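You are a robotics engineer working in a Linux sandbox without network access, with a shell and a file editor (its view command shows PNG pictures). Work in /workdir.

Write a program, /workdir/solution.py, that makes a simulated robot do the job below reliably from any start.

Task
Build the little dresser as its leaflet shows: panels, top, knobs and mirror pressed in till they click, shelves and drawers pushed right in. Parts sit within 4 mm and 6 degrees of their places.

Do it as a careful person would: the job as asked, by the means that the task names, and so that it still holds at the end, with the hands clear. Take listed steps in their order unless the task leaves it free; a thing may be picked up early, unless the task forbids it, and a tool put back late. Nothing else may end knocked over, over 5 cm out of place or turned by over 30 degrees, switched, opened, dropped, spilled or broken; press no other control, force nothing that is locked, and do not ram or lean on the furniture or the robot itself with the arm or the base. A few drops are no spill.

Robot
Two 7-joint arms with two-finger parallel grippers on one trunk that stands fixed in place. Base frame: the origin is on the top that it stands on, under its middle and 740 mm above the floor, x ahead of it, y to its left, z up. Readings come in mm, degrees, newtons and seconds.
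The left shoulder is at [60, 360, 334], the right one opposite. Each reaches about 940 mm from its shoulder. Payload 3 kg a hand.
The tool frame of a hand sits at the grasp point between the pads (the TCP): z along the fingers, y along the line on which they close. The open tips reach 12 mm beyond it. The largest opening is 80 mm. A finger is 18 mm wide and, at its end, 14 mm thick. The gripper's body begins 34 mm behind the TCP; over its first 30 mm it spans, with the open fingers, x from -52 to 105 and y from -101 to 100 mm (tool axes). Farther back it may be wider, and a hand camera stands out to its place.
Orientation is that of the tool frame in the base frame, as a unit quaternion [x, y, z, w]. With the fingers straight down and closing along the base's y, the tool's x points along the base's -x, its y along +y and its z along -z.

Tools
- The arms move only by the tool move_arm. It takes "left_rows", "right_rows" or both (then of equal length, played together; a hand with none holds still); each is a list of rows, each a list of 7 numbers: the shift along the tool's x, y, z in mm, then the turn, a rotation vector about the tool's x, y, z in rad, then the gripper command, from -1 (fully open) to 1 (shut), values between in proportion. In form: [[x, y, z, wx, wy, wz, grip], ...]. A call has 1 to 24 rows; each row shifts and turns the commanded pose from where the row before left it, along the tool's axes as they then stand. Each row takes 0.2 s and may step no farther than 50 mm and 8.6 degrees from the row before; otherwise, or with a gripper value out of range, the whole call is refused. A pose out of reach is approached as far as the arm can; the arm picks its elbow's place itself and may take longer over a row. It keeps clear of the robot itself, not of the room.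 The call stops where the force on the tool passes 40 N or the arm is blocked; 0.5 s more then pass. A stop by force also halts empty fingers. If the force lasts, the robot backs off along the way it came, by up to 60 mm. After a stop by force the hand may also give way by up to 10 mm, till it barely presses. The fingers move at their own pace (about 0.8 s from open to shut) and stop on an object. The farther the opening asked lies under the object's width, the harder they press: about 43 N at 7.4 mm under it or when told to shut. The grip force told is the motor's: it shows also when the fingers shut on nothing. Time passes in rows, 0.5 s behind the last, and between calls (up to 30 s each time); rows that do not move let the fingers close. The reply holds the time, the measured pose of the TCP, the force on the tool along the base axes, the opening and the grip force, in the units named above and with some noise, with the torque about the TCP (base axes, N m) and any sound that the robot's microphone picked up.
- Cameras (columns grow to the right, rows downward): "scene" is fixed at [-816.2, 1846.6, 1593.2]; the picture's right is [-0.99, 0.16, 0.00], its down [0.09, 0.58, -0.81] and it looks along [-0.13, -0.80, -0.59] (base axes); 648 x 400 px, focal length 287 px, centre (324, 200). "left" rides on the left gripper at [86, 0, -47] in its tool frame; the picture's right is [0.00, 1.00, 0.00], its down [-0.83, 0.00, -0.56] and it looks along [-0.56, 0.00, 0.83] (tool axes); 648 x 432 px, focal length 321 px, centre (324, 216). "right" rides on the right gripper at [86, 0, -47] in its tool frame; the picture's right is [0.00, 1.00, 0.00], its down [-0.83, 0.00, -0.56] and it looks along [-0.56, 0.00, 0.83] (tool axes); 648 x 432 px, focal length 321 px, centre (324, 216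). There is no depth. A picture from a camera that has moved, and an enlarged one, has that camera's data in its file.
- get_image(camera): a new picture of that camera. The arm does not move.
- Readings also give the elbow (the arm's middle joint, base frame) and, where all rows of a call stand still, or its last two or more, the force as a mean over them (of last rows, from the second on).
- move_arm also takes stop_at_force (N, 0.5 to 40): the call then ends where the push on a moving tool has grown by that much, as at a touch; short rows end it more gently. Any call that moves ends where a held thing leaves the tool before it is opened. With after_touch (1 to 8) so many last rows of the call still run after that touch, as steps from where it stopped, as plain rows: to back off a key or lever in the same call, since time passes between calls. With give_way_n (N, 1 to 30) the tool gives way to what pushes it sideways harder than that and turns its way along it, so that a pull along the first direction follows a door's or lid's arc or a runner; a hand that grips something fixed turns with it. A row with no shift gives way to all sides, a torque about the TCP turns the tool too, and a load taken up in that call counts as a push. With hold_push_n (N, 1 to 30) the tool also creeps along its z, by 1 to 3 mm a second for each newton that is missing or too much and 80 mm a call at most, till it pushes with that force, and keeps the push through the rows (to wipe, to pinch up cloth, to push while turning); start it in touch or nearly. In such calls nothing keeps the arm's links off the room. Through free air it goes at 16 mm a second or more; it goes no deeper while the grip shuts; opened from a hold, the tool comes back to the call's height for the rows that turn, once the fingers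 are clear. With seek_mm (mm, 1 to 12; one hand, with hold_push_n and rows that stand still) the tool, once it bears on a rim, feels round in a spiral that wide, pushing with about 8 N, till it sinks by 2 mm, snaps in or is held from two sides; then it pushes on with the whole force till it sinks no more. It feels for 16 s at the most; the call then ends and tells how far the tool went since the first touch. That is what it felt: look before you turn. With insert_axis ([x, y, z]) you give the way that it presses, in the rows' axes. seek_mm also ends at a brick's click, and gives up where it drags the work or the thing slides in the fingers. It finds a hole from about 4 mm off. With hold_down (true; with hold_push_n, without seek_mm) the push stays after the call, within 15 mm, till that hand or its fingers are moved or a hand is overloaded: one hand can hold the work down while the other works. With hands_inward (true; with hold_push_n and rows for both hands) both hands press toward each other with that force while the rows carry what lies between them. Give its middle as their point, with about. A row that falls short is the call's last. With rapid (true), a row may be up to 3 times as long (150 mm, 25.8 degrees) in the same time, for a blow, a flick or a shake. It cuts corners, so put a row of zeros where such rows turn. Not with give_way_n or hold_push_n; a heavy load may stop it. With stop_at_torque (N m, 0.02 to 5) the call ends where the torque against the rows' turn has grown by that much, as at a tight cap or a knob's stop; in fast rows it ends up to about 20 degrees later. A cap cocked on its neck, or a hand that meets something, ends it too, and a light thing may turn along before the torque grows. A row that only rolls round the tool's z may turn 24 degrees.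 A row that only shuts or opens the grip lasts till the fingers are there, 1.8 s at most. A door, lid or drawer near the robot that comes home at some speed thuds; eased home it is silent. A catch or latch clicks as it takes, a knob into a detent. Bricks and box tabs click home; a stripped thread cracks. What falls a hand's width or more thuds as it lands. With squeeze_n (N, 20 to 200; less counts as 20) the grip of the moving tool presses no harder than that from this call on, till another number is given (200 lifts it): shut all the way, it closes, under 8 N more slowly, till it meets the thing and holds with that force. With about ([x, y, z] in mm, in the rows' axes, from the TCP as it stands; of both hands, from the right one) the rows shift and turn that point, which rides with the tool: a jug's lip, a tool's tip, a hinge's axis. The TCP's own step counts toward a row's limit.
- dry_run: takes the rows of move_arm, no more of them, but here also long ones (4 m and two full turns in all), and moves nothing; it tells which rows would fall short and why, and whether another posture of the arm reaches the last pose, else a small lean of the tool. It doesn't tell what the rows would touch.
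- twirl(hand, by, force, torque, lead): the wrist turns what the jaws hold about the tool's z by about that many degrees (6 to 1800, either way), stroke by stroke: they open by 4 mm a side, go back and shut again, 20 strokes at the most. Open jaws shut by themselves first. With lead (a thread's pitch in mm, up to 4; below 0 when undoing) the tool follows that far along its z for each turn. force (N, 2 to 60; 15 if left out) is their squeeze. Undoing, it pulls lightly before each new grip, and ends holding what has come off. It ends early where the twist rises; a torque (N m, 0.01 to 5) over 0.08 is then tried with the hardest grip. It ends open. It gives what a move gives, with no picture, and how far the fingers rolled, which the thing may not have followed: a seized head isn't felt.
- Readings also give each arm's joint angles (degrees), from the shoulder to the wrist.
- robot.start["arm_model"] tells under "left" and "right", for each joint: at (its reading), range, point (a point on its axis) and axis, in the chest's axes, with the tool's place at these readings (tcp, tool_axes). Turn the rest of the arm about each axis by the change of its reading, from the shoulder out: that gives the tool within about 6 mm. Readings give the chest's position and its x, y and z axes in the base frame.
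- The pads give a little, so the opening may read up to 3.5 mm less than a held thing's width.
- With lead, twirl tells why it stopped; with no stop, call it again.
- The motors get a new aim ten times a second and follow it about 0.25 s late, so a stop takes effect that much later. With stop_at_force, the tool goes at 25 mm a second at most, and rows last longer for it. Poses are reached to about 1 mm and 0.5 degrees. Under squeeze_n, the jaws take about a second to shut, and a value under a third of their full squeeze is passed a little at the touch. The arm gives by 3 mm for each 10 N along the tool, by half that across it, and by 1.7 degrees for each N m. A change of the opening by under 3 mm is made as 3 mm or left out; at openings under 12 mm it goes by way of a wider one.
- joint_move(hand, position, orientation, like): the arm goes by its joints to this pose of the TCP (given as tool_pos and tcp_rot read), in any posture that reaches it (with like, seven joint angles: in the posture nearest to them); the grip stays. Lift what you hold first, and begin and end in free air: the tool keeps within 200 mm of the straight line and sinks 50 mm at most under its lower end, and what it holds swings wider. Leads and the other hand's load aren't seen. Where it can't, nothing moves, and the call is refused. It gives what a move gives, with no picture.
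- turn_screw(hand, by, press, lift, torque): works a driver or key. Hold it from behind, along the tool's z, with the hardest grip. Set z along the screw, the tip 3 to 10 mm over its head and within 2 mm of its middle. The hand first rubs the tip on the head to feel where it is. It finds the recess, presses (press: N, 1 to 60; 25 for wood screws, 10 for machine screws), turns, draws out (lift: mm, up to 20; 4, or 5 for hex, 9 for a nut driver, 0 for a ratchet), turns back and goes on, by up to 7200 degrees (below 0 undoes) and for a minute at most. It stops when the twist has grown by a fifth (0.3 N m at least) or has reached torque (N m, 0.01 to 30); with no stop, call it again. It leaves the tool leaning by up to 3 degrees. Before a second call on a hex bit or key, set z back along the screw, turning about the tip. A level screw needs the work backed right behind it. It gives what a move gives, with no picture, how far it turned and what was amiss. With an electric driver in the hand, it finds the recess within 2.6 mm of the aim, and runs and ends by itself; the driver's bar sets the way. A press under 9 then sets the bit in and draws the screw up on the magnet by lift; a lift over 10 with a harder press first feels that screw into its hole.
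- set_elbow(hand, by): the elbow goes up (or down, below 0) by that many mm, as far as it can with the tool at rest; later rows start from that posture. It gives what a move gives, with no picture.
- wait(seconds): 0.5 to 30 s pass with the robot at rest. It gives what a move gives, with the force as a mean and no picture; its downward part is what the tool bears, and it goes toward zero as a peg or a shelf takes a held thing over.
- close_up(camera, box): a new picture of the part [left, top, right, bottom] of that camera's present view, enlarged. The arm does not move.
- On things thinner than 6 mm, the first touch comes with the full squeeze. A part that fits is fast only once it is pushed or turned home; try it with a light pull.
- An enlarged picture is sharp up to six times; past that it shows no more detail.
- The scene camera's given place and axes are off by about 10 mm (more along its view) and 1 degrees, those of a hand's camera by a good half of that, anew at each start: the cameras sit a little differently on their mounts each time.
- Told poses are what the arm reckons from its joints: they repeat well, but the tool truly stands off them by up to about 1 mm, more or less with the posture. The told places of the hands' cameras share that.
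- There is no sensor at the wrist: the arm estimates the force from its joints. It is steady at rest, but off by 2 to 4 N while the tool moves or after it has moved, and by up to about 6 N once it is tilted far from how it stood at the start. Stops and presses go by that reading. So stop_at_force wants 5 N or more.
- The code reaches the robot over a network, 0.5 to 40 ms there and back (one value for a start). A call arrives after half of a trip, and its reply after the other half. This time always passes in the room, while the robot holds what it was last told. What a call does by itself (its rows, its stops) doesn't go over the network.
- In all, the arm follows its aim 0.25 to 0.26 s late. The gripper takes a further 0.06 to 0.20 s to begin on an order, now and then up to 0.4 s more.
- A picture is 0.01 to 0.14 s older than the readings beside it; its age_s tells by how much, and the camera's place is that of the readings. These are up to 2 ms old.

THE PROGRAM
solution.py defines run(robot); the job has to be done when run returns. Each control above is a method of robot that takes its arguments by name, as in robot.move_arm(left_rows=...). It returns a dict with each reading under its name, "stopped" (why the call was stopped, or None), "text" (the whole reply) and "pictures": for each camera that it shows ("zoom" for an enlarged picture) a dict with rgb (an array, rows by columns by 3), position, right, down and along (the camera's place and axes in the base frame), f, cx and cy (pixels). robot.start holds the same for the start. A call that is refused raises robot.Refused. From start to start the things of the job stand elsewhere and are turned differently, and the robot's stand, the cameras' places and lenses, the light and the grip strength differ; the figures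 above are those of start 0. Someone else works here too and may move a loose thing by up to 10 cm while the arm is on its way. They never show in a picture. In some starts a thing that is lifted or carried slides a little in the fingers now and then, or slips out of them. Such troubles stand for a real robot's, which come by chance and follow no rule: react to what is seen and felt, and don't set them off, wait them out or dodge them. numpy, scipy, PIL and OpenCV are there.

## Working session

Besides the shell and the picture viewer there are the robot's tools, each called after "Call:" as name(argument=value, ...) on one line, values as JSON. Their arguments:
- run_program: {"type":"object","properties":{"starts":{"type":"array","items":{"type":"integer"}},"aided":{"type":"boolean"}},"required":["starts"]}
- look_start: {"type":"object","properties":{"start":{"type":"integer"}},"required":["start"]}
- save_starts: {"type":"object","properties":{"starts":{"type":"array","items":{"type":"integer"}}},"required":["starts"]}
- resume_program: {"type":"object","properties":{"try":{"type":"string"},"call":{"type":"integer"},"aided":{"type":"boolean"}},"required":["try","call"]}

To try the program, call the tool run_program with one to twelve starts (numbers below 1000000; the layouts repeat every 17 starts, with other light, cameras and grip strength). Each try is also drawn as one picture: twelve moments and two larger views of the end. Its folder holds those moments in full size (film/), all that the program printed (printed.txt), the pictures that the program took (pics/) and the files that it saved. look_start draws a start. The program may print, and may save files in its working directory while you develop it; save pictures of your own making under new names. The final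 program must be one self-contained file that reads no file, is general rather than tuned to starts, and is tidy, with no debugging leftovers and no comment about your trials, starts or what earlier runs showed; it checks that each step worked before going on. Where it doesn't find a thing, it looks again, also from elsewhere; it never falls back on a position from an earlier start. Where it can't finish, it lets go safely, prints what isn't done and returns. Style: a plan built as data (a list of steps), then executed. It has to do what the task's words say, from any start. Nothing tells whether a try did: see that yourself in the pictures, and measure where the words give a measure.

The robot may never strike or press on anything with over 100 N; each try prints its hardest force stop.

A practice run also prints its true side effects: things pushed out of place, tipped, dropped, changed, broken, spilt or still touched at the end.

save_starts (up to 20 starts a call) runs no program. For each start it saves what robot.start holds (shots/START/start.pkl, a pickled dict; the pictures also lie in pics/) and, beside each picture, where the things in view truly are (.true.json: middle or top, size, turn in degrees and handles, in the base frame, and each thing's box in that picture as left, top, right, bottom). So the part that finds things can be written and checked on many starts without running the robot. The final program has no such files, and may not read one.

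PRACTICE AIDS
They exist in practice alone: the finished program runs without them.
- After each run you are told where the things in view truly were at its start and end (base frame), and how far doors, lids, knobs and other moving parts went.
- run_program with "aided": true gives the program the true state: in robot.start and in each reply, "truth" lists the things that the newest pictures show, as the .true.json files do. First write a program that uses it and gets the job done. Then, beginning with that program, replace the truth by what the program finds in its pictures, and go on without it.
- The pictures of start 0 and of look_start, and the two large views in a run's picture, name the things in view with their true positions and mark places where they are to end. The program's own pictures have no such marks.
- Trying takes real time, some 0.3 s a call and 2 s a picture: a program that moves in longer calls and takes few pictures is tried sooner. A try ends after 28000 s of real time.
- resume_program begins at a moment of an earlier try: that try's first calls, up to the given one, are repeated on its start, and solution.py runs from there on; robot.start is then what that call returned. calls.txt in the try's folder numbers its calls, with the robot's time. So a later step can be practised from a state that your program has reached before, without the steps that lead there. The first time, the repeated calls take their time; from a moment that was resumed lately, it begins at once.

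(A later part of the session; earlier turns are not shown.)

```bash
cd /workdir && cat src/hand.py
```

```text
# ---------------------------------------------------------------- moving a hand

def skin_balls(bodies, spacing, radius=0.0):
    points = np.vstack([np.empty((0, 3))] + [apply(T, shape.skin(spacing)) for shape, T in bodies])
    points = points[np.unique(np.rint(1.5 * points / spacing), axis=0, return_index=True)[1]] if radius else points
    return np.c_[points, np.full(len(points), radius)]


class Hand:
    """One arm with its gripper and its camera."""

    def __init__(self, cell, name):
        self.cell, self.robot, self.room, self.name = cell, cell.robot, cell.room, name
        start = cell.reading
        self.arm = Arm(start["arm_model"][name], start["chest position"], start["chest axes"])
        self.aim, self.opening, self.mount = self.T, 80.0, np.eye(4)
        self.rest = np.radians([0, -50, 0, 92, 0, 110, 0])
        self.rng, self.barred, self.busy = np.random.default_rng(1), [], False
        picture = start["pictures"].get(name) or self.robot.get_image(camera=name)["pictures"][name]
        self.lens = View(picture, told_pose(picture))
        self.camera, self.tint = inv(self.T) @ self.lens.told, None

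    def read(self, key):
        return np.array(self.cell.reading[f"{self.name}_{key}"], float)

    @property
    def T(self):
        return pose(self.read("tool_pos"), Rot.from_quat(self.read("tcp_rot")).as_matrix())

    @property
    def q(self):
        return np.radians(self.read("joint angles"))

    @property
    def width(self):
        return float(self.read("grip_width"))

    @property
    def held(self):
        return next((thing for thing in self.room.things if thing.parent is self), None)

    @property
    def other(self):
        return next(hand for hand in self.cell.hands if hand is not self)

    # -- pictures

    def look(self, points=None, border=12.0):
        """A picture: the whole, or enlarged to show the points with a border (mm) round them."""
        size, eye, zoom = self.lens.size, self.T @ self.camera @ self.mount, 1.0
        if points is not None:
            pixels = self.lens.project(points, eye)
            pad = border * self.lens.f / np.linalg.norm(points - eye[:3, 3], axis=1).min()
            low, high = np.clip([pixels.min(0) - pad, pixels.max(0) + pad], 0, size)
            zoom = min(6.0, (size / np.maximum(high - low, 1)).min())
        if zoom < 1.15:
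            picture = self.robot.get_image(camera=self.name)["pictures"][self.name]
        else:
            extent = np.ceil(size[1] / zoom / 2) * np.array([2 * size[0] / size[1], 2])
            corner = np.clip((low + high - extent) // 2, 0, size - extent)
            picture = self.robot.close_up(camera=self.name, box=np.r_[corner, corner + extent].astype(int).tolist())["pictures"]["zoom"]
        told = told_pose(picture)
        told[:3, 3] = self.T[:3, 3] - told[:3, :3] @ inv(self.camera)[:3, 3]
        blinds = [(FINGER, hand.T @ turn("z", a) @ shift(y=hand.width / 2)) for a in (0, 180) for hand in (self, self.other)]
        return View(picture, told, self.mount, blinds + [(GRIPPER, self.other.T)], self.tint)

    def overlook(self, x, y, height):
        """Brings the camera over a place on the table, looking down. Tells whether it could."""
        options = []
        for yaw, aside in itertools.product((90, 270, 0, 180), (0, 0.25)):
            eye = shift(x, y) @ turn("z", yaw) @ turn("x", 180 + np.degrees(aside)) @ shift(z=-height)
            T = eye @ inv(self.camera)
            if len(options) < 2 and self.fits([T, T], self.opening, load=self.room.riders(self), margin=25) > 0:
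                options += [(cost + 8 * aside + (yaw % 180 == 0), q, T) for cost, q in self.postures([T], self.room.riders(self))[:1]]
        return self.take_up(options)

    def watch(self, target, bearings, slopes, beside=None):
        """Brings the camera to look at a point past the other arm, along one of these bearings and slopes. Tells whether it could."""
        options, load, neighbour = [], self.room.riders(self), self.neighbour(beside)
        for bearing, slope, roll in itertools.product(bearings, slopes, (0, 90, 270)):
            T = shift(*target) @ turn("z", bearing - 90) @ turn("x", -90 - slope) @ turn("z", roll) @ shift(z=-350) @ inv(self.camera)
            sight = np.c_[apply(T @ self.camera, np.outer(range(0, 280, 30), (0, 0, 1))), np.full(10, 20)]
            if len(options) < 3 and ball_gap(sight, neighbour) > 0 and self.fits([T, T], self.opening, load=load, margin=25) > 0:
                options += [(cost + len(options), q, T) for cost, q in self.postures([T], load, beside=beside)[:1]]
        return self.take_up(options)

    def take_up(self, options):
        """Goes to the cheapest of the options (cost, posture, pose) that it can. Tells whether there was one."""
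        for cost, q, T in sorted(options, key=lambda option: option[0]):
            with suppress(Unreachable):
                self.enter([T], [(cost, q)])
                return True
        return False

    # -- straight moves

    def rows(self, poses):
        steps = [inv(A) @ B for A, B in zip([self.aim] + poses, poses)]
        return [[*step[:3, 3].tolist(), *Rot.from_matrix(step[:3, :3]).as_rotvec().tolist(), 1 - self.opening / 40] for step in steps]

    def move(self, *poses, step=40.0, angle=8.0, **options):
        """Straight through the poses. Tells whether the way was free."""
        poses = trace([self.aim, *poses], step, angle)[1:]
        for k in range(0, len(poses), 24):
            reply = self.cell.call("move_arm", **{self.name + "_rows": self.rows(poses[k:k + 24])}, **options)
            self.aim = self.T if reply["stopped"] else poses[k:k + 24][-1]
            if reply["stopped"]:
                return False
        return True

    def glide(self, *poses, **options):
        """A move that has to get through."""
        if not self.move(*poses, **options) or np.linalg.norm((self.T - poses[-1])[:3, 3]) > 8:
            self.aim = self.T
            raise Trouble(f"the {self.name} hand did not get where it should")

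    def can_follow(self, poses):
        return "every row is in reach" in self.robot.dry_run(**{self.name + "_rows": self.rows(poses)})["text"]

    def settle(self, goal, tip=np.eye(4), tolerance=0.3):
        """Corrects the aim till the frame tip, which rides on the tool, reads as it should."""
        for _ in range(5):
            error = untwist(inv(self.T @ tip) @ goal @ tip)
            if np.abs(error).max() < tolerance:
                break
            self.move(self.aim @ tip @ twist(error) @ inv(tip), step=6)

    def open(self, opening, **options):
        self.opening = float(np.clip(opening, 0, 80))
        self.move(self.aim, **options)

    # -- clearance

    def body(self, q, load):
        """The balls round the arm, from the upper arm out, and those round the hand and its load."""
        T, *links = self.arm.links(q)
        return *links, placed(T, ROUGH_BALLS), placed(T, load)

    def elbow_room(self, q, load, neighbour):
        """For postures q, the least gap between the arm's own parts, and to the balls neighbour."""
        upper, lower, wrist, hand, load = self.body(q, load)
        end = np.concatenate([wrist, hand, load], 1)
        arm, fixed = np.concatenate([upper[:, 2:], lower, wrist, hand], 1), np.vstack([MAST, self.other.arm.column])
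        gaps = [ball_gap(np.concatenate([wrist, hand], 1), self.arm.column), ball_gap(end, upper), ball_gap(lower, self.arm.column) + 15,
                ball_gap(np.concatenate([hand[:, :-3], load], 1), lower) + 10, ball_gap(arm, fixed) - 12,
                ball_gap(load, np.vstack([fixed, self.arm.column])) + 20, ball_gap(np.concatenate([arm, load], 1), neighbour) - 30]
        return np.min(gaps, 0)

    def neighbour(self, q=None):
        """The balls round the other arm and its load, in a posture or else parked."""
        other = self.other
        balls = other.body((other.rest if q is None else q)[None], skin_balls(self.room.riders(other), 40, 15))
        return np.concatenate(balls, 1)[0]

    def fits(self, poses, opening, near=(), load=(), skip=(), margin=2.0):
        """What the hand and its load have to spare along the poses: they may come right up to the things near, and keep margin from others."""
        poses = trace(poses, 12, 5)
        balls = placed(poses, np.vstack([HAND_BALLS, finger_balls(opening)]))
        far = self.room.bodies([self, *near, *skip])
        close = [(t.shape, t.T) for t in self.room.things if any(t.rides_on(n) for n in near) and not any(t.rides_on(s) for s in skip)]
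        spare = min(self.room.gap(balls, far, lift=margin + 1).min() - margin, self.room.gap(balls, close, False).min() + 0.5)
        if len(load) and spare > 0:
            spare = min(spare, self.room.gap(placed(poses, skin_balls(load, 15)), far, lift=60).min() - margin / 2)
        return spare

    def follow(self, ways, seeds, load=(), skip=(), beside=None):
        """For ways (n, k, 4, 4): which of them the arm can follow from which first postures, and at what cost."""
        arm, which = self.arm, np.repeat(np.arange(len(ways)), seeds)
        q = self.rng.uniform(arm.lo, arm.hi, (len(which), 7))
        q[:, 0] = np.arctan2(*(ways[which, -1, :2, 3] - arm.points[0, :2]).T[::-1]) * arm.axes[0, 2] + self.rng.uniform(-1.3, 1.3, len(q))
        q[0] = self.q
        q, good = arm.solve(ways[which, -1], q, 28, 0.3)
        kept = np.flatnonzero(good)[np.unique(np.c_[which, np.rint(q / 0.2)][good], axis=0, return_index=True)[1]]
        which, way = which[kept], q[kept, None]
        for k in range(ways.shape[1])[-2::-1]:
            if len(which):
                q, good = arm.solve(ways[which, k], way[:, 0], 6)
                good &= (np.abs(q - way[:, 0]).max(1) < 0.6) & (arm.slack(q) > 4)
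                which, way = which[good], np.concatenate([q[:, None], way], 1)[good]
        if not len(which):
            return []
        bodies, load, neighbour = self.room.bodies([self, *skip]), skin_balls(load, 40, 10), self.neighbour(beside)
        spare = [np.minimum(self.room.gap(np.concatenate(arm.links(q)[2:], 1), bodies) - 8, self.elbow_room(q, load, neighbour) - 10)
                 for q in np.array_split(way.reshape(-1, 7), 1 + way.size // 3000)]
        spare, slack, first = np.concatenate(spare).reshape(len(way), -1).min(1), arm.slack(way).min(1), way[:, 0]
        cost = 20 / (spare.clip(0, 30) + 8) + 20 / slack.clip(1, 30) + 0.15 * np.abs(first - self.q).sum(1) + 0.3 * np.abs(first[:, 2])
        return [(which[k], cost[k], first[k]) for k in np.argsort(cost) if spare[k] > 0 and slack[k] > 4]

    def postures(self, poses, load=(), skip=(), beside=None):
        """(cost, posture) for those postures at the first pose from which the arm can follow the others, best first."""
        if any(apart(T, poses[0]) < 50 and np.linalg.norm(untwist(inv(T) @ poses[0])[3:]) < 25 for T in self.barred):
            return []
        return [(cost, q) for _, cost, q in self.follow(np.array([trace(poses, 40, 10)]), 48, load, skip, beside)]

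    def screen(self, places, way, opening, skip):
        """For a way of the tool, given in each of the frames places: the cost of following it, or infinity."""
        ways, costs = places[:, None] @ np.array(way), np.full(len(places), np.inf)
        balls, bodies, kept = np.vstack([HAND_BALLS, finger_balls(opening)[::3]]), self.room.bodies([self, *skip]), np.arange(len(places))
        kept = kept[(np.linalg.norm(ways[:, :, :3, 3] - 300 * ways[:, :, :3, 2] - self.arm.points[0], axis=2) < 800).all(1)]
        for k in np.argsort(ways[0, :, 2, 3]):
            kept = np.concatenate([some[self.room.gap(placed(ways[some, k], balls), bodies, lift=5) > 3] for some in np.array_split(kept, 8)])
        for k, cost, _ in self.follow(ways[kept], 4, skip=skip)[::-1] if len(kept) else []:
            costs[kept[k]] = cost
        return costs

    # -- moves by the joints

    def route(self, goal, margin):
        """Postures that lead to goal, with straight and free lines in joint space between them."""
        arm, ends = self.arm, np.array([self.q, goal])
        load, bodies, neighbour = skin_balls(self.room.riders(self), 30, 8), self.room.bodies([self]), self.neighbour(self.other.q)

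        def clearance(q):
            balls = np.concatenate(self.body(q, load)[1:], 1)
            spare = np.minimum(self.room.gap(balls, bodies), self.elbow_room(q, load, neighbour))
            if self.held and self.held.name == "plinth":
                spare = np.minimum(spare, 1000 * ((arm.chain(q)[0] @ self.held.local)[:, 2, 2] - 0.88))
            return spare

        def free(a, b):
            q = np.linspace(a, b, 2 + int(np.abs(b - a).max() / 0.035))
            eased = at_ends - 3 + 60 * np.abs(q[:, None] - ends).max(2)
            return (clearance(q) >= np.minimum(margin, eased.min(1))).all()

        at_ends, T = clearance(ends), arm.chain(ends)[0]
        if free(*ends):
            return ends
        raised = [arm.solve(shift(z=z) @ T, ends)[0] for z in (60, 140, 250)]
        blends = self.rng.uniform(size=(400, 7))
        blends = blends * raised[2][0] + (1 - blends) * raised[2][1] + self.rng.normal(size=(400, 7)) * self.rng.uniform(0.1, 1, (400, 1))
        nodes = np.vstack(raised + [blends.clip(arm.lo + 0.15, arm.hi - 0.15)])
        nodes = np.vstack([ends, nodes[(clearance(nodes) > margin) & (arm.slack(nodes) > 5)][:70]])
        length = np.linalg.norm((nodes[:, None] - nodes) * (2, 2, 1.5, 1.5, 0.7, 0.7, 0.4), axis=2) ** 1.2 + 0.5
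        checked = set()
        for _ in range(250):
            distance, before = dijkstra(length, indices=1, return_predecessors=True)
            if not np.isfinite(distance[0]):
                break
            path = [0]
            while path[-1] != 1:
                path.append(before[path[-1]])
            for a, b in zip(path, path[1:]):
                if (a, b) not in checked and not free(nodes[a], nodes[b]):
                    length[a, b] = length[b, a] = 0
                    break
                checked.add((a, b))
            else:
                return nodes[path]
        return None

    def travel(self, goal):
        """Through free air to a posture, in hops so short that the robot takes them straight. Tells whether it got there."""
        for margin in (30, 30, 18, 10):
            route = self.route(goal, margin)
            if route is not None and all(self.hop(q) for a, b in zip(route, route[1:]) for q in
                                         np.linspace(a, b, 2 + int(np.abs(b - a) @ (1, 1, 1, 1, 0.5, 0.5, 0.1) / 1.3))[1:]):
                return True
            self.other.park()
        return False

    def hop(self, q):
        """To a posture nearby: by the joints or, where the robot will not do that, by rows along the same way."""
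        poses = list(self.arm.chain(np.linspace(self.q, q, 9))[0][1:])
        try:
            reply = self.cell.call("joint_move", hand=self.name, position=poses[-1][:3, 3].tolist(),
                                   orientation=Rot.from_matrix(poses[-1][:3, :3]).as_quat().tolist(), like=np.degrees(q).tolist())
            self.aim = self.T if reply["stopped"] else poses[-1]
        except self.robot.Refused:
            if not self.can_follow(poses):
                return False
            self.glide(*poses)
            return np.abs(self.q - q).max() < 0.4
        if reply["stopped"]:
            raise Trouble(f"the {self.name} arm was stopped on its way")
        return True

    @contextmanager
    def keeping_still(self):
        """Meanwhile this arm does not make way for the other."""
        was, self.busy = self.busy, True
        try:
            yield
        finally:
            self.busy = was

    def park(self):
        """Raises the arm out of the way. Tells whether it is there."""
        if np.abs(self.q - self.rest)[:6].max() < 0.3:
            return True
        if self.busy:
            return False
        with self.keeping_still():
            return self.travel(np.r_[self.rest[:6], self.q[6]])

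    def enter(self, poses, postures=None):
        """Goes to the first of the poses, in a posture from which the robot will follow the others."""
        for _, q in (postures or self.postures(poses, self.room.riders(self)))[:3]:
            if ball_gap(np.concatenate(self.body(q[None], np.empty((0, 4))), 1), self.neighbour(self.other.q))[0] < 150:
                self.other.park()
            if self.travel(q) and self.move(poses[0]) and (len(poses) < 2 or self.can_follow(poses[1:])):
                return
        self.barred.append(poses[0])
        raise Unreachable(f"the {self.name} arm does not get there")


class Cell:
    """The robot with its two hands, its latest readings, and the room."""

    def __init__(self, robot):
        self.robot, self.reading, self.room, self.sounds = robot, robot.start, Room(), []
        self.hands = [Hand(self, name) for name in ("left", "right")]

    def call(self, control, **arguments):
        self.reading = getattr(self.robot, control)(**arguments)
        self.sounds += [line for line in self.reading["text"].splitlines() if line.startswith("heard")]
        return self.reading
```

```bash
cd /workdir && cat src/stock.py src/kit.py
```

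```text
# ---------------------------------------------------------------- what lies on the table

LYING_DRAWER, STANDING_DRAWER = turn("x", 90) @ shift(z=44.45), shift(0, -18.5, 88.9)
LYING_KNOB, KNOB_HOLES = shift(z=8) @ turn("x", 90) @ shift(z=-4), [shift(0, y, 18) for y in (-50, 0, 50)]
COLOURS = {"plinth": "blue", "back": "blue", "side": "blue", "top": "blue", "shelf": "pink", "drawer": "white", "knob": "gold",
           "mirror": "gold grey", "knob block": "brown", "panel block": "brown", "leaflet": "blue pink white gold brown"}
BLOCK_SLOTS = [("back", shift(0, 102.5, 19)), ("side", shift(0, 61.5, 19)), ("side", shift(0, 20.5, 19)),
               ("shelf", shift(0, -20.5, 5)), ("shelf", shift(0, -61.5, 5)), ("mirror", shift(0, -102.5, 19))]
BOARD = [("blue", (2, 18), patch(span(68), span(54)))]
PATTERNS = {
    "leaflet": [("white brown blue pink gold", (0,), [(span(230), (-115, 0), -1), (span(210), (-97, 90), 1)]),
                ("white", (0,), [(span(210), (-112, -97), -1), (span(210), (-97, -75), 1)])],
    "plinth": BOARD, "top": BOARD,
    "drawer": [("white", (33,), patch(span(53), span(46), 20))],
    "knob block": [("brown", (3, 17), patch(span(20), span(72)))],
    "panel block": [("brown pink blue gold", (0, 19), patch(span(66), span(118)))]}


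def steepest(views, T):
    """The view that shows a place best."""
    def merit(view):
        ring = apply(shift(*T[:2, 3]), [(x, y, 20) for x in (-60, 0, 60) for y in (-60, 0, 60)])
        seen = view.inside(view.project(ring)) & ~hidden(view.T[:3, 3], ring, view.blinds)
        return seen.mean() - 0.3 * np.linalg.norm((view.T - T)[:2, 3]) / view.T[2, 3]
    return max(views, key=merit)


def settled(shape, T, rest, turns, views, others=(), doubt=5.0, swing=3.0):
    """The best fit of a shape that rests on the table at about T, turned by any of turns."""
    fits = [Fit(shape, T @ turn("z", a) @ rest, [steepest(views, T)], (doubt, doubt, 0, 0, 0, swing), others, inv(rest)) for a in turns]
    return max(fits, key=lambda fit: fit.score)


def bedded(shape, T, angle=2.0, gap=2.0):
    """The pose T, made to rest squarely on the table if it does so within angle and gap. A round shape is turned to have its y up."""
    if shape.round:
        T, angle = T @ turn("z", np.degrees(np.arctan2(-T[2, 0], T[2, 1]))), max(angle, 9)
    up = np.rint(0.7 * T[2, :3])
    lowest = lambda T: apply(T, shape.boxes.reshape(-1, 3))[:, 2].min() - 0.8 * shape.round
    if up @ T[2, :3] < np.cos(np.radians(angle)) or lowest(T) > gap:
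        return T
    T = T @ shift(*shape.middle) @ pose(R=Rot.from_rotvec(unit(np.cross(up, T[2, :3]) + 1e-9) * np.arccos(min(up @ T[2, :3], 1))).as_matrix())
    return shift(z=-lowest(T @ shift(*-shape.middle))) @ T @ shift(*-shape.middle)


def locate(shape, names, views, alike, others, line):
    """The best fit of a shape in any attitude, near a line of sight. All views but the first are enlarged."""
    def best(starts, doubt, count):
        return sorted((Fit(shape, T, views, [doubt] * 6, others, shift(*shape.middle)) for T in starts), key=lambda fit: -fit.proof)[:count]
    fits = best(guesses(shape, names, views[1:] or views, alike, others, line), 3, 3)
    middles = [shift(*apply(fit.T, shape.middle)) for fit in fits]
    resting = [middle @ turn("z", a) @ inv(middle) @ bedded(shape, fit.T, 30, 40) for fit, middle in zip(fits, middles) for a in (0, 90, 180, 270)]
    fits += best([fit.T for fit in fits] + resting, 4, 2)
    return max(fits + best([fit.T for fit in fits], 1.5, 1), key=lambda fit: fit.proof)


class Missing(Trouble):
    """A thing is not where it was. places: where else it may be."""

    def __init__(self, thing, *places):
        super().__init__(f"the {thing.name} is not where it was")
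        self.thing, self.places = thing, places


SURVEY = {"left": [(330, 130), (470, 420), (360, 720)], "right": [(330, -130), (470, -400)]}
CALIBRATION = [(-100, 0, 0, 190), (0, 0, 0, 190), (100, 0, 0, 190), (50, -90, 90, 300), (-50, -90, -90, 300)]
SHAPES = {"plinth": PLINTH, "top": TOP, "back": BACK, "side": SIDE, "shelf": SHELF, "drawer": DRAWER, "knob": KNOB, "mirror": MIRROR,
          "leaflet": LEAFLET, "panel block": PANEL_BLOCK, "knob block": KNOB_BLOCK}


class Scout(Cell):
    """Finds the kit, and keeps what is known of it up to date."""

    def add(self, name, T, parent=None):
        self.room.things.append(Thing(name, SHAPES[name], T, parent))
        return self.room.things[-1]

    def all(self, name):
        return [thing for thing in self.room.things if thing.name == name]

    def survey(self):
        """Looks the table over, calibrates the cameras and takes stock."""
        views = {hand: [] for hand in self.hands}
        for hand in self.hands:
            hand.glide(shift(z=max(0, 380 - hand.T[2, 3])) @ hand.T, stop_at_force=25)
        for aside in ((0, 0), (-70, 90), (50, -90)):
            self.room.things[2:] = [Thing("unknown", Shape().solid((100, 770), span(1500), (0, 200)).solid((360, 770), span(1500), (0, 270)), HERE)]
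            for hand in self.hands:
                hand.other.park()
                views[hand] += [hand.look() for place in SURVEY[hand.name] if hand.overlook(*np.add(place, aside), 600)]
                hand.tint = table_tint(views[hand])
                for view in views[hand]:
                    view.tint = hand.tint
            if self.take_stock(sum(views.values(), [])):
                break
        else:
            raise Trouble("the kit is not all there")
        for hand in self.hands[::-1]:
            self.calibrate(hand)
            for view in views[hand]:
                view.remount(hand.mount)
        self.take_stock(sum(views.values(), []))
        block = self.all("knob block")[0]
        self.measure(block, [self.overlook(block.T[:2, 3]).look(self.room.corners(block))])
        for _ in KNOB_HOLES:
            self.add("knob", *self.find_knob(block))
        for drawer in self.all("drawer"):
            self.face_drawer(drawer)

    def take_stock(self, views):
        """Replaces all that is known by what the views show. Tells whether that is the whole kit."""
        del self.room.things[2:]
        for score, T in Chart(views, (0, -1000), (800, 1400), 4.0).match(PATTERNS["leaflet"], range(-120, -59, 2), 4):
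            if score > 0.55:
                fit = Fit(LEAFLET_FACE, T, views, (8, 8, 0, 0, 0, 1.5))
                self.add("leaflet", fit.T if fit.score > 0.45 else T)
        chart = Chart(views, (0, -700), (760, 1100), 3.0, self.room.bodies()[2:])
        places = lambda name, count, least: [T for score, T in chart.match(PATTERNS[name], range(0, 180, 5), count) if score > least]
        boards, drawers, knob_blocks = places("plinth", 2, 0.6), places("drawer", 3, 0.62), places("knob block", 1, 0.5)
        if len(boards) < 2 or len(drawers) < 3 or not knob_blocks:
            return False
        fits = [[settled(shape, T, HERE, (0, 180), views) for shape in (PLINTH, TOP)] for T in boards]
        plinth, top = max([(fits[0][0], fits[1][1]), (fits[1][0], fits[0][1])], key=lambda pair: pair[0].score + pair[1].score)
        self.dresser = self.add("plinth", plinth.T)
        self.add("top", top.T)
        for T in drawers:
            self.add("drawer", settled(DRAWER, T, LYING_DRAWER, (0, 180), views).T)
        self.add("knob block", settled(KNOB_BLOCK, knob_blocks[0], HERE, (0,), views).T)
        block = self.add("panel block", HERE)
        for name, T in BLOCK_SLOTS:
            self.add(name, T, block)
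        starts = [T @ shift(y=y) for T in places("panel block", 2, 0) for y in (-41, -20, 0, 20, 41)]
        fit = max((settled(self.room.whole(block), T, HERE, (0, 180), views, doubt=7) for T in starts), key=lambda fit: fit.score)
        block.put(fit.T)
        self.room.chart_clutter(views, [thing.T[:2, 3] for thing in self.room.things[2:] if thing.name != "leaflet"])
        return min(fit.score + 0.05, plinth.score, top.score) > 0.55

    def calibrate(self, hand):
        """Finds where the hand's camera truly sits, from views of one part from all round."""
        reach = lambda thing: abs(np.linalg.norm(thing.T[:2, 3] - hand.arm.points[0, :2]) - 470) + 150 * (thing.name == "drawer")
        for thing in sorted(self.all("plinth") + self.all("top") + self.all("drawer"), key=reach):
            middle = shift(*self.room.corners(thing).mean(0)[:2])
            for yaw in range(0, 360, 30):
                poses = [middle @ turn("z", yaw + a) @ shift(x, y, z) @ DOWN for a, x, y, z in CALIBRATION]
                postures = hand.fits(poses, 80, margin=20) > 0 and hand.postures(poses)
                if postures:
                    break
            else:
                continue
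            hand.enter(poses, postures)
            views = []
            for T in poses:
                hand.glide(T)
                views.append(hand.look(self.room.corners(thing), 25))
            starts = [middle @ turn("z", a) @ inv(middle) @ thing.T for a in (0, 180)]
            T = max(starts, key=lambda T: sum(Fit(thing.shape, T, [view], (10, 10, 10, 2, 2, 2)).score for view in views))
            for doubt in (10, 1.5, 0.6):
                fits = [Fit(thing.shape, T, [view], np.repeat([doubt, 0.2 * doubt], 3)) for view in views]
                hand.mount, T = calibrate([fit for fit in fits if fit.score > 0.5] or fits, T)
                for view in views:
                    view.remount(hand.mount)
            if min(Fit(thing.shape, T, [view], np.repeat([0.3, 0.05], 3)).score for view in views) > 0.6:
                return
            hand.mount = HERE
        raise Trouble(f"the {hand.name} camera could not be calibrated")

    def nearest(self, place):
        """The hands, first the one that is better placed to look at a place."""
        return sorted(self.hands, key=lambda hand: 1000 * bool(hand.held) + abs(np.linalg.norm(place - hand.arm.points[0, :2]) - 450))

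    def overlook(self, place, height=430):
        """The hand whose camera now looks down on a place."""
        for hand in self.nearest(place):
            if np.linalg.norm((hand.T @ hand.camera @ shift(z=height))[:3, 3] - (*place, 0)) < 30 or hand.overlook(*place, height):
                return hand
        raise Cramped("no camera gets there")

    def around(self, thing):
        """What may hide a thing."""
        return [(shape, T) for shape, T in self.room.bodies([thing])[2:] if apart(T, thing.T) < 350]

    def face_drawer(self, drawer):
        """Tells a drawer's front from its back, in an enlarged picture."""
        corners = self.room.corners(drawer)
        shown = lambda hand: hand.lens.inside(hand.lens.project(corners, hand.T @ hand.camera), (20, 20)).all() and hand.T[2, 3] < 450 \
            and hand.lens.project(corners, hand.T @ hand.camera)[:, 1].max() < 290
        hand = next(filter(shown, self.hands), None) or self.overlook(corners.mean(0)[:2])
        drawer.put(settled(DRAWER, level(drawer.T @ inv(LYING_DRAWER)), LYING_DRAWER, (0, 90, 180, 270), [hand.look(corners)], self.around(drawer)).T)

    def sweep(self, *places):
        """Hands that look down, one after the other, on these places and then all round the first."""
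        ring = [places[0] + aside for aside in ((30, -110), (-60, 110), (30, 220), (-120, -60), (-60, -240))]
        for place in [*places, *ring]:
            try:
                yield self.overlook(np.clip(place, (170, -450), (520, 850))), place
            except Cramped:
                continue

    def find_knob(self, block):
        """A knob that is not yet known, in or near its block: its pose, and the block if it stands in that."""
        known, others = self.all("knob"), self.room.bodies()[2:]
        for hand, place in self.sweep(block.T[:2, 3] + (-40, 0)):
            view = hand.look(np.array([(*place, 0)]), 190)
            hiding = [(thing.shape, thing.T) for thing in self.all("leaflet") + self.all("mirror") + known]
            size = 16 * view.f / view.T[2, 3]
            gold = cv2.GaussianBlur((colours(view)["gold"] * ~silhouettes(view, hiding + view.blinds, 3)).astype(np.float32), (0, 0), 0.35 * size)
            peaks = np.argwhere((gold == ndimage.maximum_filter(gold, int(1.6 * size))) & (gold > 0.12))
            peaks = [k[::-1] for k in sorted(peaks, key=lambda k: -gold[tuple(k)])[:8]]
            for pixel in sorted(peaks, key=lambda pixel: np.linalg.norm(view.meets(pixel, 8) - block.T[:3, 3])):
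                holes = [hole for hole in KNOB_HOLES if np.linalg.norm(view.project(apply(block.T @ hole, (0, 0, 8))) - pixel) < 0.6 * size]
                point = view.meets(pixel, 25 if holes else 8)
                fit = self.knob_at(point, hand.look(point[None], 22), others, *[block.T @ hole for hole in holes])
                log("knob?", point, len(holes), fit.score, fit.T[2, :3])
                if fit.score > 0.42 and all(apart(fit.T, knob.T) > 10 for knob in known):
                    return (inv(block.T) @ fit.T, block) if holes else (fit.T, None)
        raise Trouble("a knob is nowhere to be seen")

    def knob_at(self, point, view, others, hole=None):
        """The best fit of a knob in a hole of its block, or at a point on the table."""
        if hole is not None:
            return Fit(KNOB, hole, [view], (2, 2, 0, 0, 0, 0), others)
        lying = settled(KNOB, shift(*point[:2]), LYING_KNOB, range(0, 360, 30), [view], others, 2.5, 12)
        upturned = settled(KNOB, shift(*point[:2]), shift(z=14) @ DOWN, [0], [view], others, 2.5, 0)
        return upturned if upturned.score > lying.score + 0.1 else lying

    def measure(self, thing, views, doubt=3.0):
        """Corrects the place of a thing that rests on the table, with all that is fitted to it."""
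        before, pivot = thing.T, inv(thing.T) @ shift(*self.room.corners(thing).mean(0))
        for doubt in (doubt, 9):
            spread = (doubt, doubt, 0.3, 0.1, 0.1, (3 if thing.name == "knob" else 0.6) * doubt)
            fit = Fit(self.room.whole(thing), before, views, spread, self.around(thing), pivot)
            log("measure", thing.name, fit.score, fit.offset * fit.spread)
            if fit.score > (0.42 if "knob" in thing.name else 0.5):
                thing.put(fit.T)
                if apart(before @ pivot, fit.T @ pivot) > 9:
                    raise Trouble(f"the {thing.name} has shifted")
                return
        raise Missing(thing)

    def adjust(self, part, view, spread, starts=()):
        """Corrects how a part sits in its block or in the dresser, as it was or as one of starts has it. Tells whether it is there."""
        fit = max((Fit(part.shape, T, [view], spread, self.around(part)) for T in starts or [part.T]), key=lambda fit: fit.weight)
        log("adjust", part.name, fit.score, fit.offset * fit.spread)
        if fit.score > 0.42:
            part.put(fit.T, part.parent)
        return fit.score > 0.42

    def company(self, thing):
        """The colours of a thing with what is fitted to it, the bodies that may show the same colours, and all other bodies."""
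        names = {name for part in self.room.things[2:] if part.rides_on(thing) for name in COLOURS[part.name].split()}
        known = [other for other in self.room.things[2:] if not other.rides_on(thing)]
        alike = [(other.shape, other.T) for other in known if names & {"grey", *COLOURS[other.name].split()}]
        columns = [(COLUMN, shift(*hand.arm.points[0, :2])) for hand in self.hands]
        return " ".join(names), alike + columns, [(other.shape, other.T) for other in known]

    def find_again(self, thing, *places):
        """Looks for a thing that has been moved or dropped, where it was last and at these places."""
        shape, (names, alike, others), tried = self.room.whole(thing), self.company(thing), []
        for hand, place in self.sweep(self.room.corners(thing).mean(0)[:2], *places):
            hand.open(hand.opening if hand.held else 80)
            view = hand.look(np.array([(*place, 0)]), 150 + 2 * shape.half.max())
            lines = patches(view, names, alike, shape.half.max(), self.room.is_clutter, place)
            for line in [line for line in lines if all(np.linalg.norm(line[0] - point) > shape.half.max() / 2 for point in tried)][:2]:
                tried.append(line[0])
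                fit = locate(shape, names, [view] + self.look_round(line, np.linalg.norm(shape.half) + 15), alike, others, line)
                log("again", thing.name, line[0], len(fit.views), fit.score, fit.proof, untwist(fit.T))
                if fit.score > 0.5 and fit.proof > 20:
                    upended = thing.name == "shelf" and fit.T[2, 2] < 0
                    thing.astray = True
                    return thing.put(bedded(shape, fit.T @ shift(z=88) @ DOWN if upended else fit.T))
        raise Trouble(f"the {thing.name} is nowhere to be seen")

    def look_round(self, points, border):
        """Enlarged pictures of the points, from three sides if the arms get there."""
        views, target = [], points.mean(0)
        for bearing in (0, 110, -110):
            hand = next((hand for hand in self.nearest(target[:2]) if hand.watch(target, np.add(bearing, (0, -30, 30)), [68])), None)
            views += [hand.look(points, border)] if hand else []
        return views


# ---------------------------------------------------------------- the parts
# Each part goes into its seat along its own -z. The dresser's frame is the plinth's: y to the back, z up.

class Shape:
    """A part as boxes (for hiding and for clearance) and as points on its visible edges.

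    A round part is turned about its z; its edges are those seen from the side of its x."""

    def __init__(self, round=False):
        self.round = round
        self.boxes, self.points, self.tangents = np.empty((0, 2, 3)), np.empty((0, 3)), np.empty((0, 3))

    @property
    def middle(self):
        return (self.boxes[:, 0].min(0) + self.boxes[:, 1].max(0)) / 2

    @property
    def half(self):
        return self.boxes[:, 1].max(0) - self.middle

    def solid(self, x, y, z):
        self.boxes = np.vstack([self.boxes, [np.sort([x, y, z]).T]])
        return self

    def line(self, a, b, trim=0.5):
        a, b = np.array(a, float), np.array(b, float)
        length = np.linalg.norm(b - a)
        n = int(np.clip(1.6 * np.sqrt(length), 2, 30))
        along = np.linspace(trim, length - trim, n + 2)[1:-1, None]
        self.points = np.vstack([self.points, a + along * unit(b - a)])
        self.tangents = np.vstack([self.tangents, np.tile(unit(b - a), (n, 1))])
        return self

    def lines(self, x, y, z, trim=0.5):
        """Parallel edges: one of x, y, z is a tuple (their span), the others are numbers or lists of numbers."""
        choices = [[v] if isinstance(v, tuple) else [(c, c) for c in np.atleast_1d(v)] for v in (x, y, z)]
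        for spans in itertools.product(*choices):
            self.line(*np.transpose(spans), trim)
        return self

    def frame(self, x, y, z, trim=0.5):
        """The sides of rectangles: two of x, y, z are tuples."""
        for k in [k for k, v in enumerate((x, y, z)) if isinstance(v, tuple)]:
            self.lines(*[list(v) if i == k else v for i, v in enumerate((x, y, z))], trim)
        return self

    def ring(self, centre, u, v, n=24):
        a = np.linspace(0, 2 * np.pi, n, endpoint=False)[:, None]
        self.points = np.vstack([self.points, centre + np.cos(a) * u + np.sin(a) * v])
        self.tangents = np.vstack([self.tangents, unit(np.cos(a) * v - np.sin(a) * u)])
        return self

    def add(self, other, T):
        """Joins another shape, placed at T with its axes parallel to these."""
        self.boxes = np.vstack([self.boxes, np.sort(apply(T, other.boxes), 1)])
        if other.round == self.round:
            self.points = np.vstack([self.points, apply(T, other.points)])
            self.tangents = np.vstack([self.tangents, other.tangents @ T[:3, :3].T])
        return self

    def skin(self, spacing):
        """Points on the faces of the boxes."""
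        out = []
        for lo, hi in self.boxes:
            grid = np.array(list(itertools.product(*[np.linspace(a, b, 1 + int(np.ceil((b - a) / spacing))) for a, b in zip(lo, hi)])))
            out.append(grid[(np.isclose(grid, lo) | np.isclose(grid, hi)).any(1)])
        return np.vstack(out)


def span(half):
    return -half, half


def panel(half, foot, head):
    s = Shape().solid(span(half), span(2.5), (0, 122)).solid(span(foot), span(2.5), (-9, 0)).solid(span(head), span(2.5), (122, 128))
    s.lines([-half, half], [-2.5, 2.5], (0, 122)).lines([-half, half], span(2.5), [0, 122])
    s.lines((-half, -head), [-2.5, 2.5], 122).lines((head, half), [-2.5, 2.5], 122).lines([-head, head], span(2.5), 122)
    return s.lines([-head, head], [-2.5, 2.5], (122, 127.5)).frame(span(head - 1.2), span(1.3), 130, 0.2)


def side_panel():
    s = panel(44, 35, 16)
    for low, high, edge in ((4, 7, 7), (35.5, 38.5, 35.5), (43.3, 46.3, 46.3), (77.5, 80.5, 77.5), (85.3, 88.3, 88.3)):
        s.solid(span(44), span(6.5), (low, high)).lines(span(44), [-6.5, 6.5], edge)
        s.lines([-44, 44], (2.5, 6.5), edge).lines([-44, 44], (-6.5, -2.5), edge)
    return s


def drawer():
    s = Shape().solid(span(61), (0, 37), (-5, 0)).solid(span(51.5), (0, 3), (-88.9, -5)).solid(span(51.5), (0, 33), (-88.9, -85.5))
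    s.solid((48.5, 51.5), (0, 33), (-88.9, -5)).solid((-51.5, -48.5), (0, 33), (-88.9, -5))
    s.frame(span(61), (0, 37), [-5, 0], 2).lines([-61, 61], 37, (-5, 0)).lines([-51.5, 51.5], 0, (-85.5, -5))
    s.lines([-51.5, -48.5, 48.5, 51.5], 33, (-85.5, -5)).lines(span(48.5), 33, [-85.5, -88.9]).frame(span(48.5), 3, (-85.5, -5))
    return s.ring((0, 18.5, 0), (3.3, 0, 0), (0, 3.3, 0), 16)


def top():
    s = Shape().solid(span(68), span(54), (0, 12)).solid(span(23), (14, 34), (12, 28))
    for sign in (-1, 1):
        s.solid((65 * sign, 68 * sign), span(54), (12, 22)).solid(span(68), (51 * sign, 54 * sign), (12, 22))
    s.frame(span(68), span(54), [0, 22], 6).frame(span(65), span(51), [12, 22], 4).lines([-23, 23], [14, 34], (12, 28))
    return s.frame(span(23), (14, 34), [12, 28]).frame(span(15.3), (21.2, 26.8), 28)


def mirror():
    s = Shape().solid(span(15), span(2.5), (-12, 0)).solid(span(20), span(3), (0, 10)).lines(span(20), [-3, 3], 0).lines([-20, 20], span(3), 0)
    for a in np.radians([12, 28, 45, 62, 78]):
        s.solid(span(39.5 * np.cos(a)), span(3), (47.5 - 39.5 * np.sin(a), 47.5 + 39.5 * np.sin(a)))
    for sign, (y, radius) in itertools.product((-1, 1), ((3, 36), (2, 39.6))):
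        s.ring((0, sign * y, 47.5), (radius, 0, 0), (0, 0, radius), 40)
    return s


def knob():
    s = Shape(round=True).solid(span(2.6), span(2.6), (-7.7, 0)).solid(span(5.3), span(5.3), (0, 13.5))
    s.solid(span(7.2), span(3), (0.3, 12)).solid(span(3), span(7.2), (0.3, 12))
    for radius, z, n in ((7.5, 0, 24), (6.45, 13.5, 24), (1.9, -8, 12)):
        s.ring((0, 0, z), (radius, 0, 0), (0, radius, 0), n)
    for _ in range(3):
        s.lines(0, [-7.9, 7.9], (1, 11.5), 0).lines(0, [-2.9, 2.9], (-5, 0), 0)
    return s


def leaflet():
    """A board that leans back along y, on a stand."""
    s = Shape()
    for k in range(28):
        s.solid(span(210), (5.57 * k - 100, 97 - 1.4 * k), (9.5 * k, 9.5 * k + 9.5))
    return s


PLINTH = Shape().solid(span(68), span(54), (0, 18)).frame(span(68), span(54), [0, 18], 6).frame(span(45.3), (41.2, 46.8), 18)
PLINTH.frame((56.2, 61.8), (-38.3, 32.3), 18).frame((-61.8, -56.2), (-38.3, 32.3), 18)
BACK, SIDE, TOP, DRAWER, MIRROR, LEAFLET = panel(61.5, 45, 20), side_panel(), top(), drawer(), mirror(), leaflet()
SHELF = Shape().solid(span(56), span(2), (0, 88)).frame(span(56), [-2, 2], (0, 88), 3)
SHELF.lines([-56, 56], span(2), [3, 85]).lines([-53, 53], span(2), 88)
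KNOB = knob()
LEAFLET_FACE = Shape().solid(span(1), span(1), span(1)).lines(span(210), -97, 5.5).lines(span(210), 55.4, 265.5)
LEAFLET_FACE.line((-210, -97, 5.5), (-210, 55.4, 265.5)).line((210, -97, 5.5), (210, 55.4, 265.5))
FINGER = Shape().solid(span(9.6), (-0.3, 15), (-12, 12.5)).solid(span(11.5), (-0.3, 27), (-40, -9))
COLUMN = Shape().solid(span(50), span(62), (0, 400)).solid((-140, 62), span(50), (0, 400))
GRIPPER = Shape().solid((-53, 30), span(101), (-100, -34)).solid((30, 110), span(15), (-80, -42)).solid(span(50), span(50), (-300, -100))
PANEL_BLOCK = Shape().solid(span(66), span(118), (0, 19)).frame(span(66), span(118), [0, 19], 6)
KNOB_BLOCK = Shape().solid(span(20), span(72), (0, 17)).frame(span(20), span(72), [0, 17], 5)
```

```bash
cd /workdir && cat src/head.py; sed -n '/^class Thing/,$p' src/kin.py; cat src/main.py; cat rs.sh mk.sh off.py
```

```text
import itertools
from collections import namedtuple
from contextlib import contextmanager, suppress

import cv2
import numpy as np
from scipy import ndimage
from scipy.optimize import least_squares
from scipy.sparse.csgraph import dijkstra
from scipy.spatial.transform import Rotation as Rot


# ---------------------------------------------------------------- geometry

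def unit(v):
    v = np.asarray(v, float)
    return v / np.linalg.norm(v, axis=-1, keepdims=True)


def pose(p=(0, 0, 0), R=np.eye(3)):
    T = np.eye(4)
    T[:3, :3], T[:3, 3] = R, p
    return T


def shift(x=0.0, y=0.0, z=0.0):
    return pose((x, y, z))


def turn(axis, degrees):
    return pose(R=Rot.from_euler(axis, degrees, degrees=True).as_matrix())


def twist(v):
    """The pose of a shift (mm) and a rotation vector (degrees)."""
    return pose(v[:3], Rot.from_rotvec(v[3:6], degrees=True).as_matrix())


def untwist(T):
    return np.r_[T[:3, 3], Rot.from_matrix(T[:3, :3]).as_rotvec(degrees=True)]


def apply(T, points):
    return np.asarray(points, float) @ T[:3, :3].T + T[:3, 3]


inv = np.linalg.inv
HERE, DOWN = np.eye(4), turn("y", 180)


def level(T):
    """The place on the table under a frame, headed like its x axis."""
    return shift(*T[:2, 3]) @ turn("z", np.degrees(np.arctan2(T[1, 0], T[0, 0])))


def apart(A, B):
    return np.linalg.norm((A - B)[:3, 3])


def between(A, B, step=30.0, angle=8.0):
    """The poses after A up to B, in even steps of at most step mm and angle degrees."""
    spin = Rot.from_matrix(A[:3, :3].T @ B[:3, :3]).as_rotvec()
    d = B[:3, 3] - A[:3, 3]
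    n = int(max(1, np.ceil(np.linalg.norm(d) / step), np.ceil(np.degrees(np.linalg.norm(spin)) / angle)))
    return [pose(A[:3, 3] + d * k / n, A[:3, :3] @ Rot.from_rotvec(spin * k / n).as_matrix()) for k in range(1, n + 1)]


def trace(poses, step=30.0, angle=8.0):
    """A polyline of poses, filled in."""
    return [poses[0]] + [T for A, B in zip(poses, poses[1:]) for T in between(A, B, step, angle)]


def carried(Ts, points):
    """The points as they lie in each of the frames Ts."""
    Ts = np.asarray(Ts)
    return points @ Ts[:, :3, :3].transpose(0, 2, 1) + Ts[:, None, :3, 3]


class Trouble(Exception):
    """Something did not go as planned."""


class Cramped(Trouble):
    """There is no room for what has to be done."""


class Unreachable(Trouble):
    """An arm does not get to a pose."""
class Thing:
    """Something on the table. With a parent (another thing, or a hand) it rides along with that."""

    def __init__(self, name, shape, T=None, parent=None):
        self.name, self.shape, self.local, self.parent = name, shape, T, parent
        self.fitted = self.astray = False

    @property
    def T(self):
        return self.local if self.parent is None else self.parent.T @ self.local

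    @property
    def root(self):
        return self.parent.root if isinstance(self.parent, Thing) else self

    def rides_on(self, other):
        return other is self or other is self.parent or isinstance(self.parent, Thing) and self.parent.rides_on(other)

    def put(self, T, parent=None):
        self.local, self.parent = T if parent is None else inv(parent.T) @ T, parent


class Room:
    """What the arms have to keep clear of: the table, known things, and a distance field of unknown clutter."""

    CORNER, CELL, CELLS = np.array([0.0, -750, 0]), 5.0, (156, 400, 40)

    def __init__(self):
        self.things = [Thing("wall", Shape().solid((770, 900), span(2000), (0, 2000)), np.eye(4)),
                       Thing("side wall", Shape().solid(span(2000), (-200, 0), (0, 2000)), shift(y=-610))]
        self.clutter, self.remote, self.tall = np.full(self.CELLS, 200.0), np.zeros(self.CELLS[:2]), True

    def chart_clutter(self, views, kit):
        """Notes how far from the kit's places all lies that is neither bare table nor a known thing. Specks among the kit are sheen."""
        chart = Chart(views, self.CORNER[:2], (self.CORNER + self.CELL * np.array(self.CELLS))[:2], self.CELL, self.bodies()[2:])
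        covered = ndimage.binary_opening(np.maximum(chart.footprints("wood", (0,)), chart.footprints("wood", (10,))) < 0.1, np.ones((2, 2)))
        remote = np.min([np.hypot(chart.x - x, chart.y - y) for x, y in kit], 0)
        bulky = ndimage.binary_dilation(ndimage.binary_opening(covered, np.ones((9, 9))), iterations=7)
        self.remote = remote * (covered & (bulky | (remote > 135)))
        self.assume(True)

    def assume(self, tall):
        """Takes the clutter to be the taller the farther it is from the kit; near the kit either tall or low."""
        self.tall = tall
        height = np.clip(0.42 * self.remote - 40 * (not tall), 70 if tall else 33, 180) * (self.remote > 0)
        self.clutter = ndimage.distance_transform_edt(height[..., None] <= self.CELL * np.arange(self.CELLS[2]), self.CELL) - self.CELL

    def is_clutter(self, points):
        """Which points lie on clutter, or off the part of the table that is charted."""
        off = ((points < self.CORNER) | (points > self.CORNER + self.CELL * np.array(self.CELLS))).any(1)
        return off | (self.gap(np.c_[points, np.zeros(len(points))][:, None], [], lift=50) < 3)

    def bodies(self, skip=()):
        """(shape, pose) of all things that do not ride on one of skip."""
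        return [(t.shape, t.T) for t in self.things if not any(t.rides_on(s) for s in skip)]

    def riders(self, base):
        """(shape, pose in the frame of base) of all that rides on base, a thing or a hand."""
        back = inv(base.T)
        return [(t.shape, back @ t.T) for t in self.things if t.rides_on(base)]

    def corners(self, base):
        """The corners of the box round a thing and what is fitted to it."""
        boxes = self.whole(base).boxes
        return apply(base.T, list(itertools.product(*zip(boxes[:, 0].min(0), boxes[:, 1].max(0)))))

    def whole(self, base):
        """One shape of a thing and all that is fitted to it."""
        shape = Shape(base.shape.round)
        for part, T in self.riders(base):
            shape.add(part, T)
        return shape

    def ground(self, skip):
        """A function that tells, for points on the table, how far they lie from what stands on it."""
        x, y = np.meshgrid(*[self.CORNER[k] + self.CELL * np.arange(self.CELLS[k]) for k in (0, 1)], indexing="ij")
        spare = self.gap(np.stack([x, y, 0 * x + 8, 0 * x], -1).reshape(-1, 1, 4), self.bodies(skip), lift=50).reshape(x.shape)
        return lambda points: ndimage.map_coordinates(spare, np.moveaxis((points - self.CORNER)[..., :2] / self.CELL, -1, 0), order=1, cval=-1)

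    def gap(self, balls, bodies, floor=True, lift=0.0):
        """For each set of balls (n, m, 4), the least distance to the bodies, the clutter and the table (taken lift lower)."""
        centres, radii = balls[..., :3], balls[..., 3]
        least = np.full(radii.shape, 45.0)
        if floor:
            cell = np.rint((centres - self.CORNER) / self.CELL).astype(int)
            kept = np.clip(cell, 0, np.array(self.CELLS) - 1)
            beyond = self.CELL * np.linalg.norm(cell - kept, axis=-1)
            least = np.minimum(least, np.minimum(centres[..., 2] + lift, np.hypot(self.clutter[tuple(np.moveaxis(kept, -1, 0))], beyond)) - radii)
        for shape, T in bodies:
            local = (centres - T[:3, 3]) @ T[:3, :3]
            outside = np.maximum(shape.boxes[:, 0].min(0) - local, local - shape.boxes[:, 1].max(0)).max(-1) - radii
            near = outside < least
            if near.any():
                d = np.maximum(shape.boxes[:, 0] - local[near][:, None], local[near][:, None] - shape.boxes[:, 1])
                d = np.linalg.norm(np.maximum(d, 0), axis=2) + np.minimum(d.max(2), 0)
                least[near] = np.minimum(least[near], d.min(1) - radii[near])
        return least.min(-1, initial=45.0)


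def run(robot):
    builder = Builder(robot)
    for k, step in enumerate(PLAN):
        if not builder.attempt(step):
            builder.give_up()
            print("Not done:", "; ".join(step.words for step in PLAN[k:]))
            return
    print("The dresser is built.")
# sh rs.sh RUN STEP LAST -> writes cfg.json, prints call number
d=$(ls -d /workdir/runs/$1*/ | head -1)
python3 - "$d" $2 $3 <<'P'
import sys,json,pickle
d,k,last=sys.argv[1],int(sys.argv[2]),int(sys.argv[3])
st=pickle.load(open(d+f'state{k}.pkl','rb')); json.dump(dict(step=k,last=last,state=d+f'state{k}.pkl'),open('/workdir/cfg.json','w'))
L=[l.split() for l in open(d+'calls.txt') if l.strip() and l.split()[0].isdigit()]
print(d.split('/')[-2],st['clock'],[l for l in L if abs(float(l[1])-st['clock'])<0.06])
P
sh mk.sh
cat src/head.py src/kit.py src/kin.py src/edge.py src/see.py src/hand.py src/stock.py $(ls src/job.py 2>/dev/null) x0.py e1.py > solution.py; python3 -c "import ast;ast.parse(open(\"solution.py\").read())"
import pickle,time
exec(''.join(open(f'/workdir/src/{n}.py').read() for n in('head','kit','kin','edge','see','hand','stock','job'))+open('/workdir/x0.py').read()+open('/workdir/dbg.py').read())
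class Fake:
    class Refused(Exception): pass
    def __init__(s,n): s.start=pickle.load(open(f'/workdir/shots/{n}/start.pkl','rb'))
exec(open('/workdir/tw.py').read())
```

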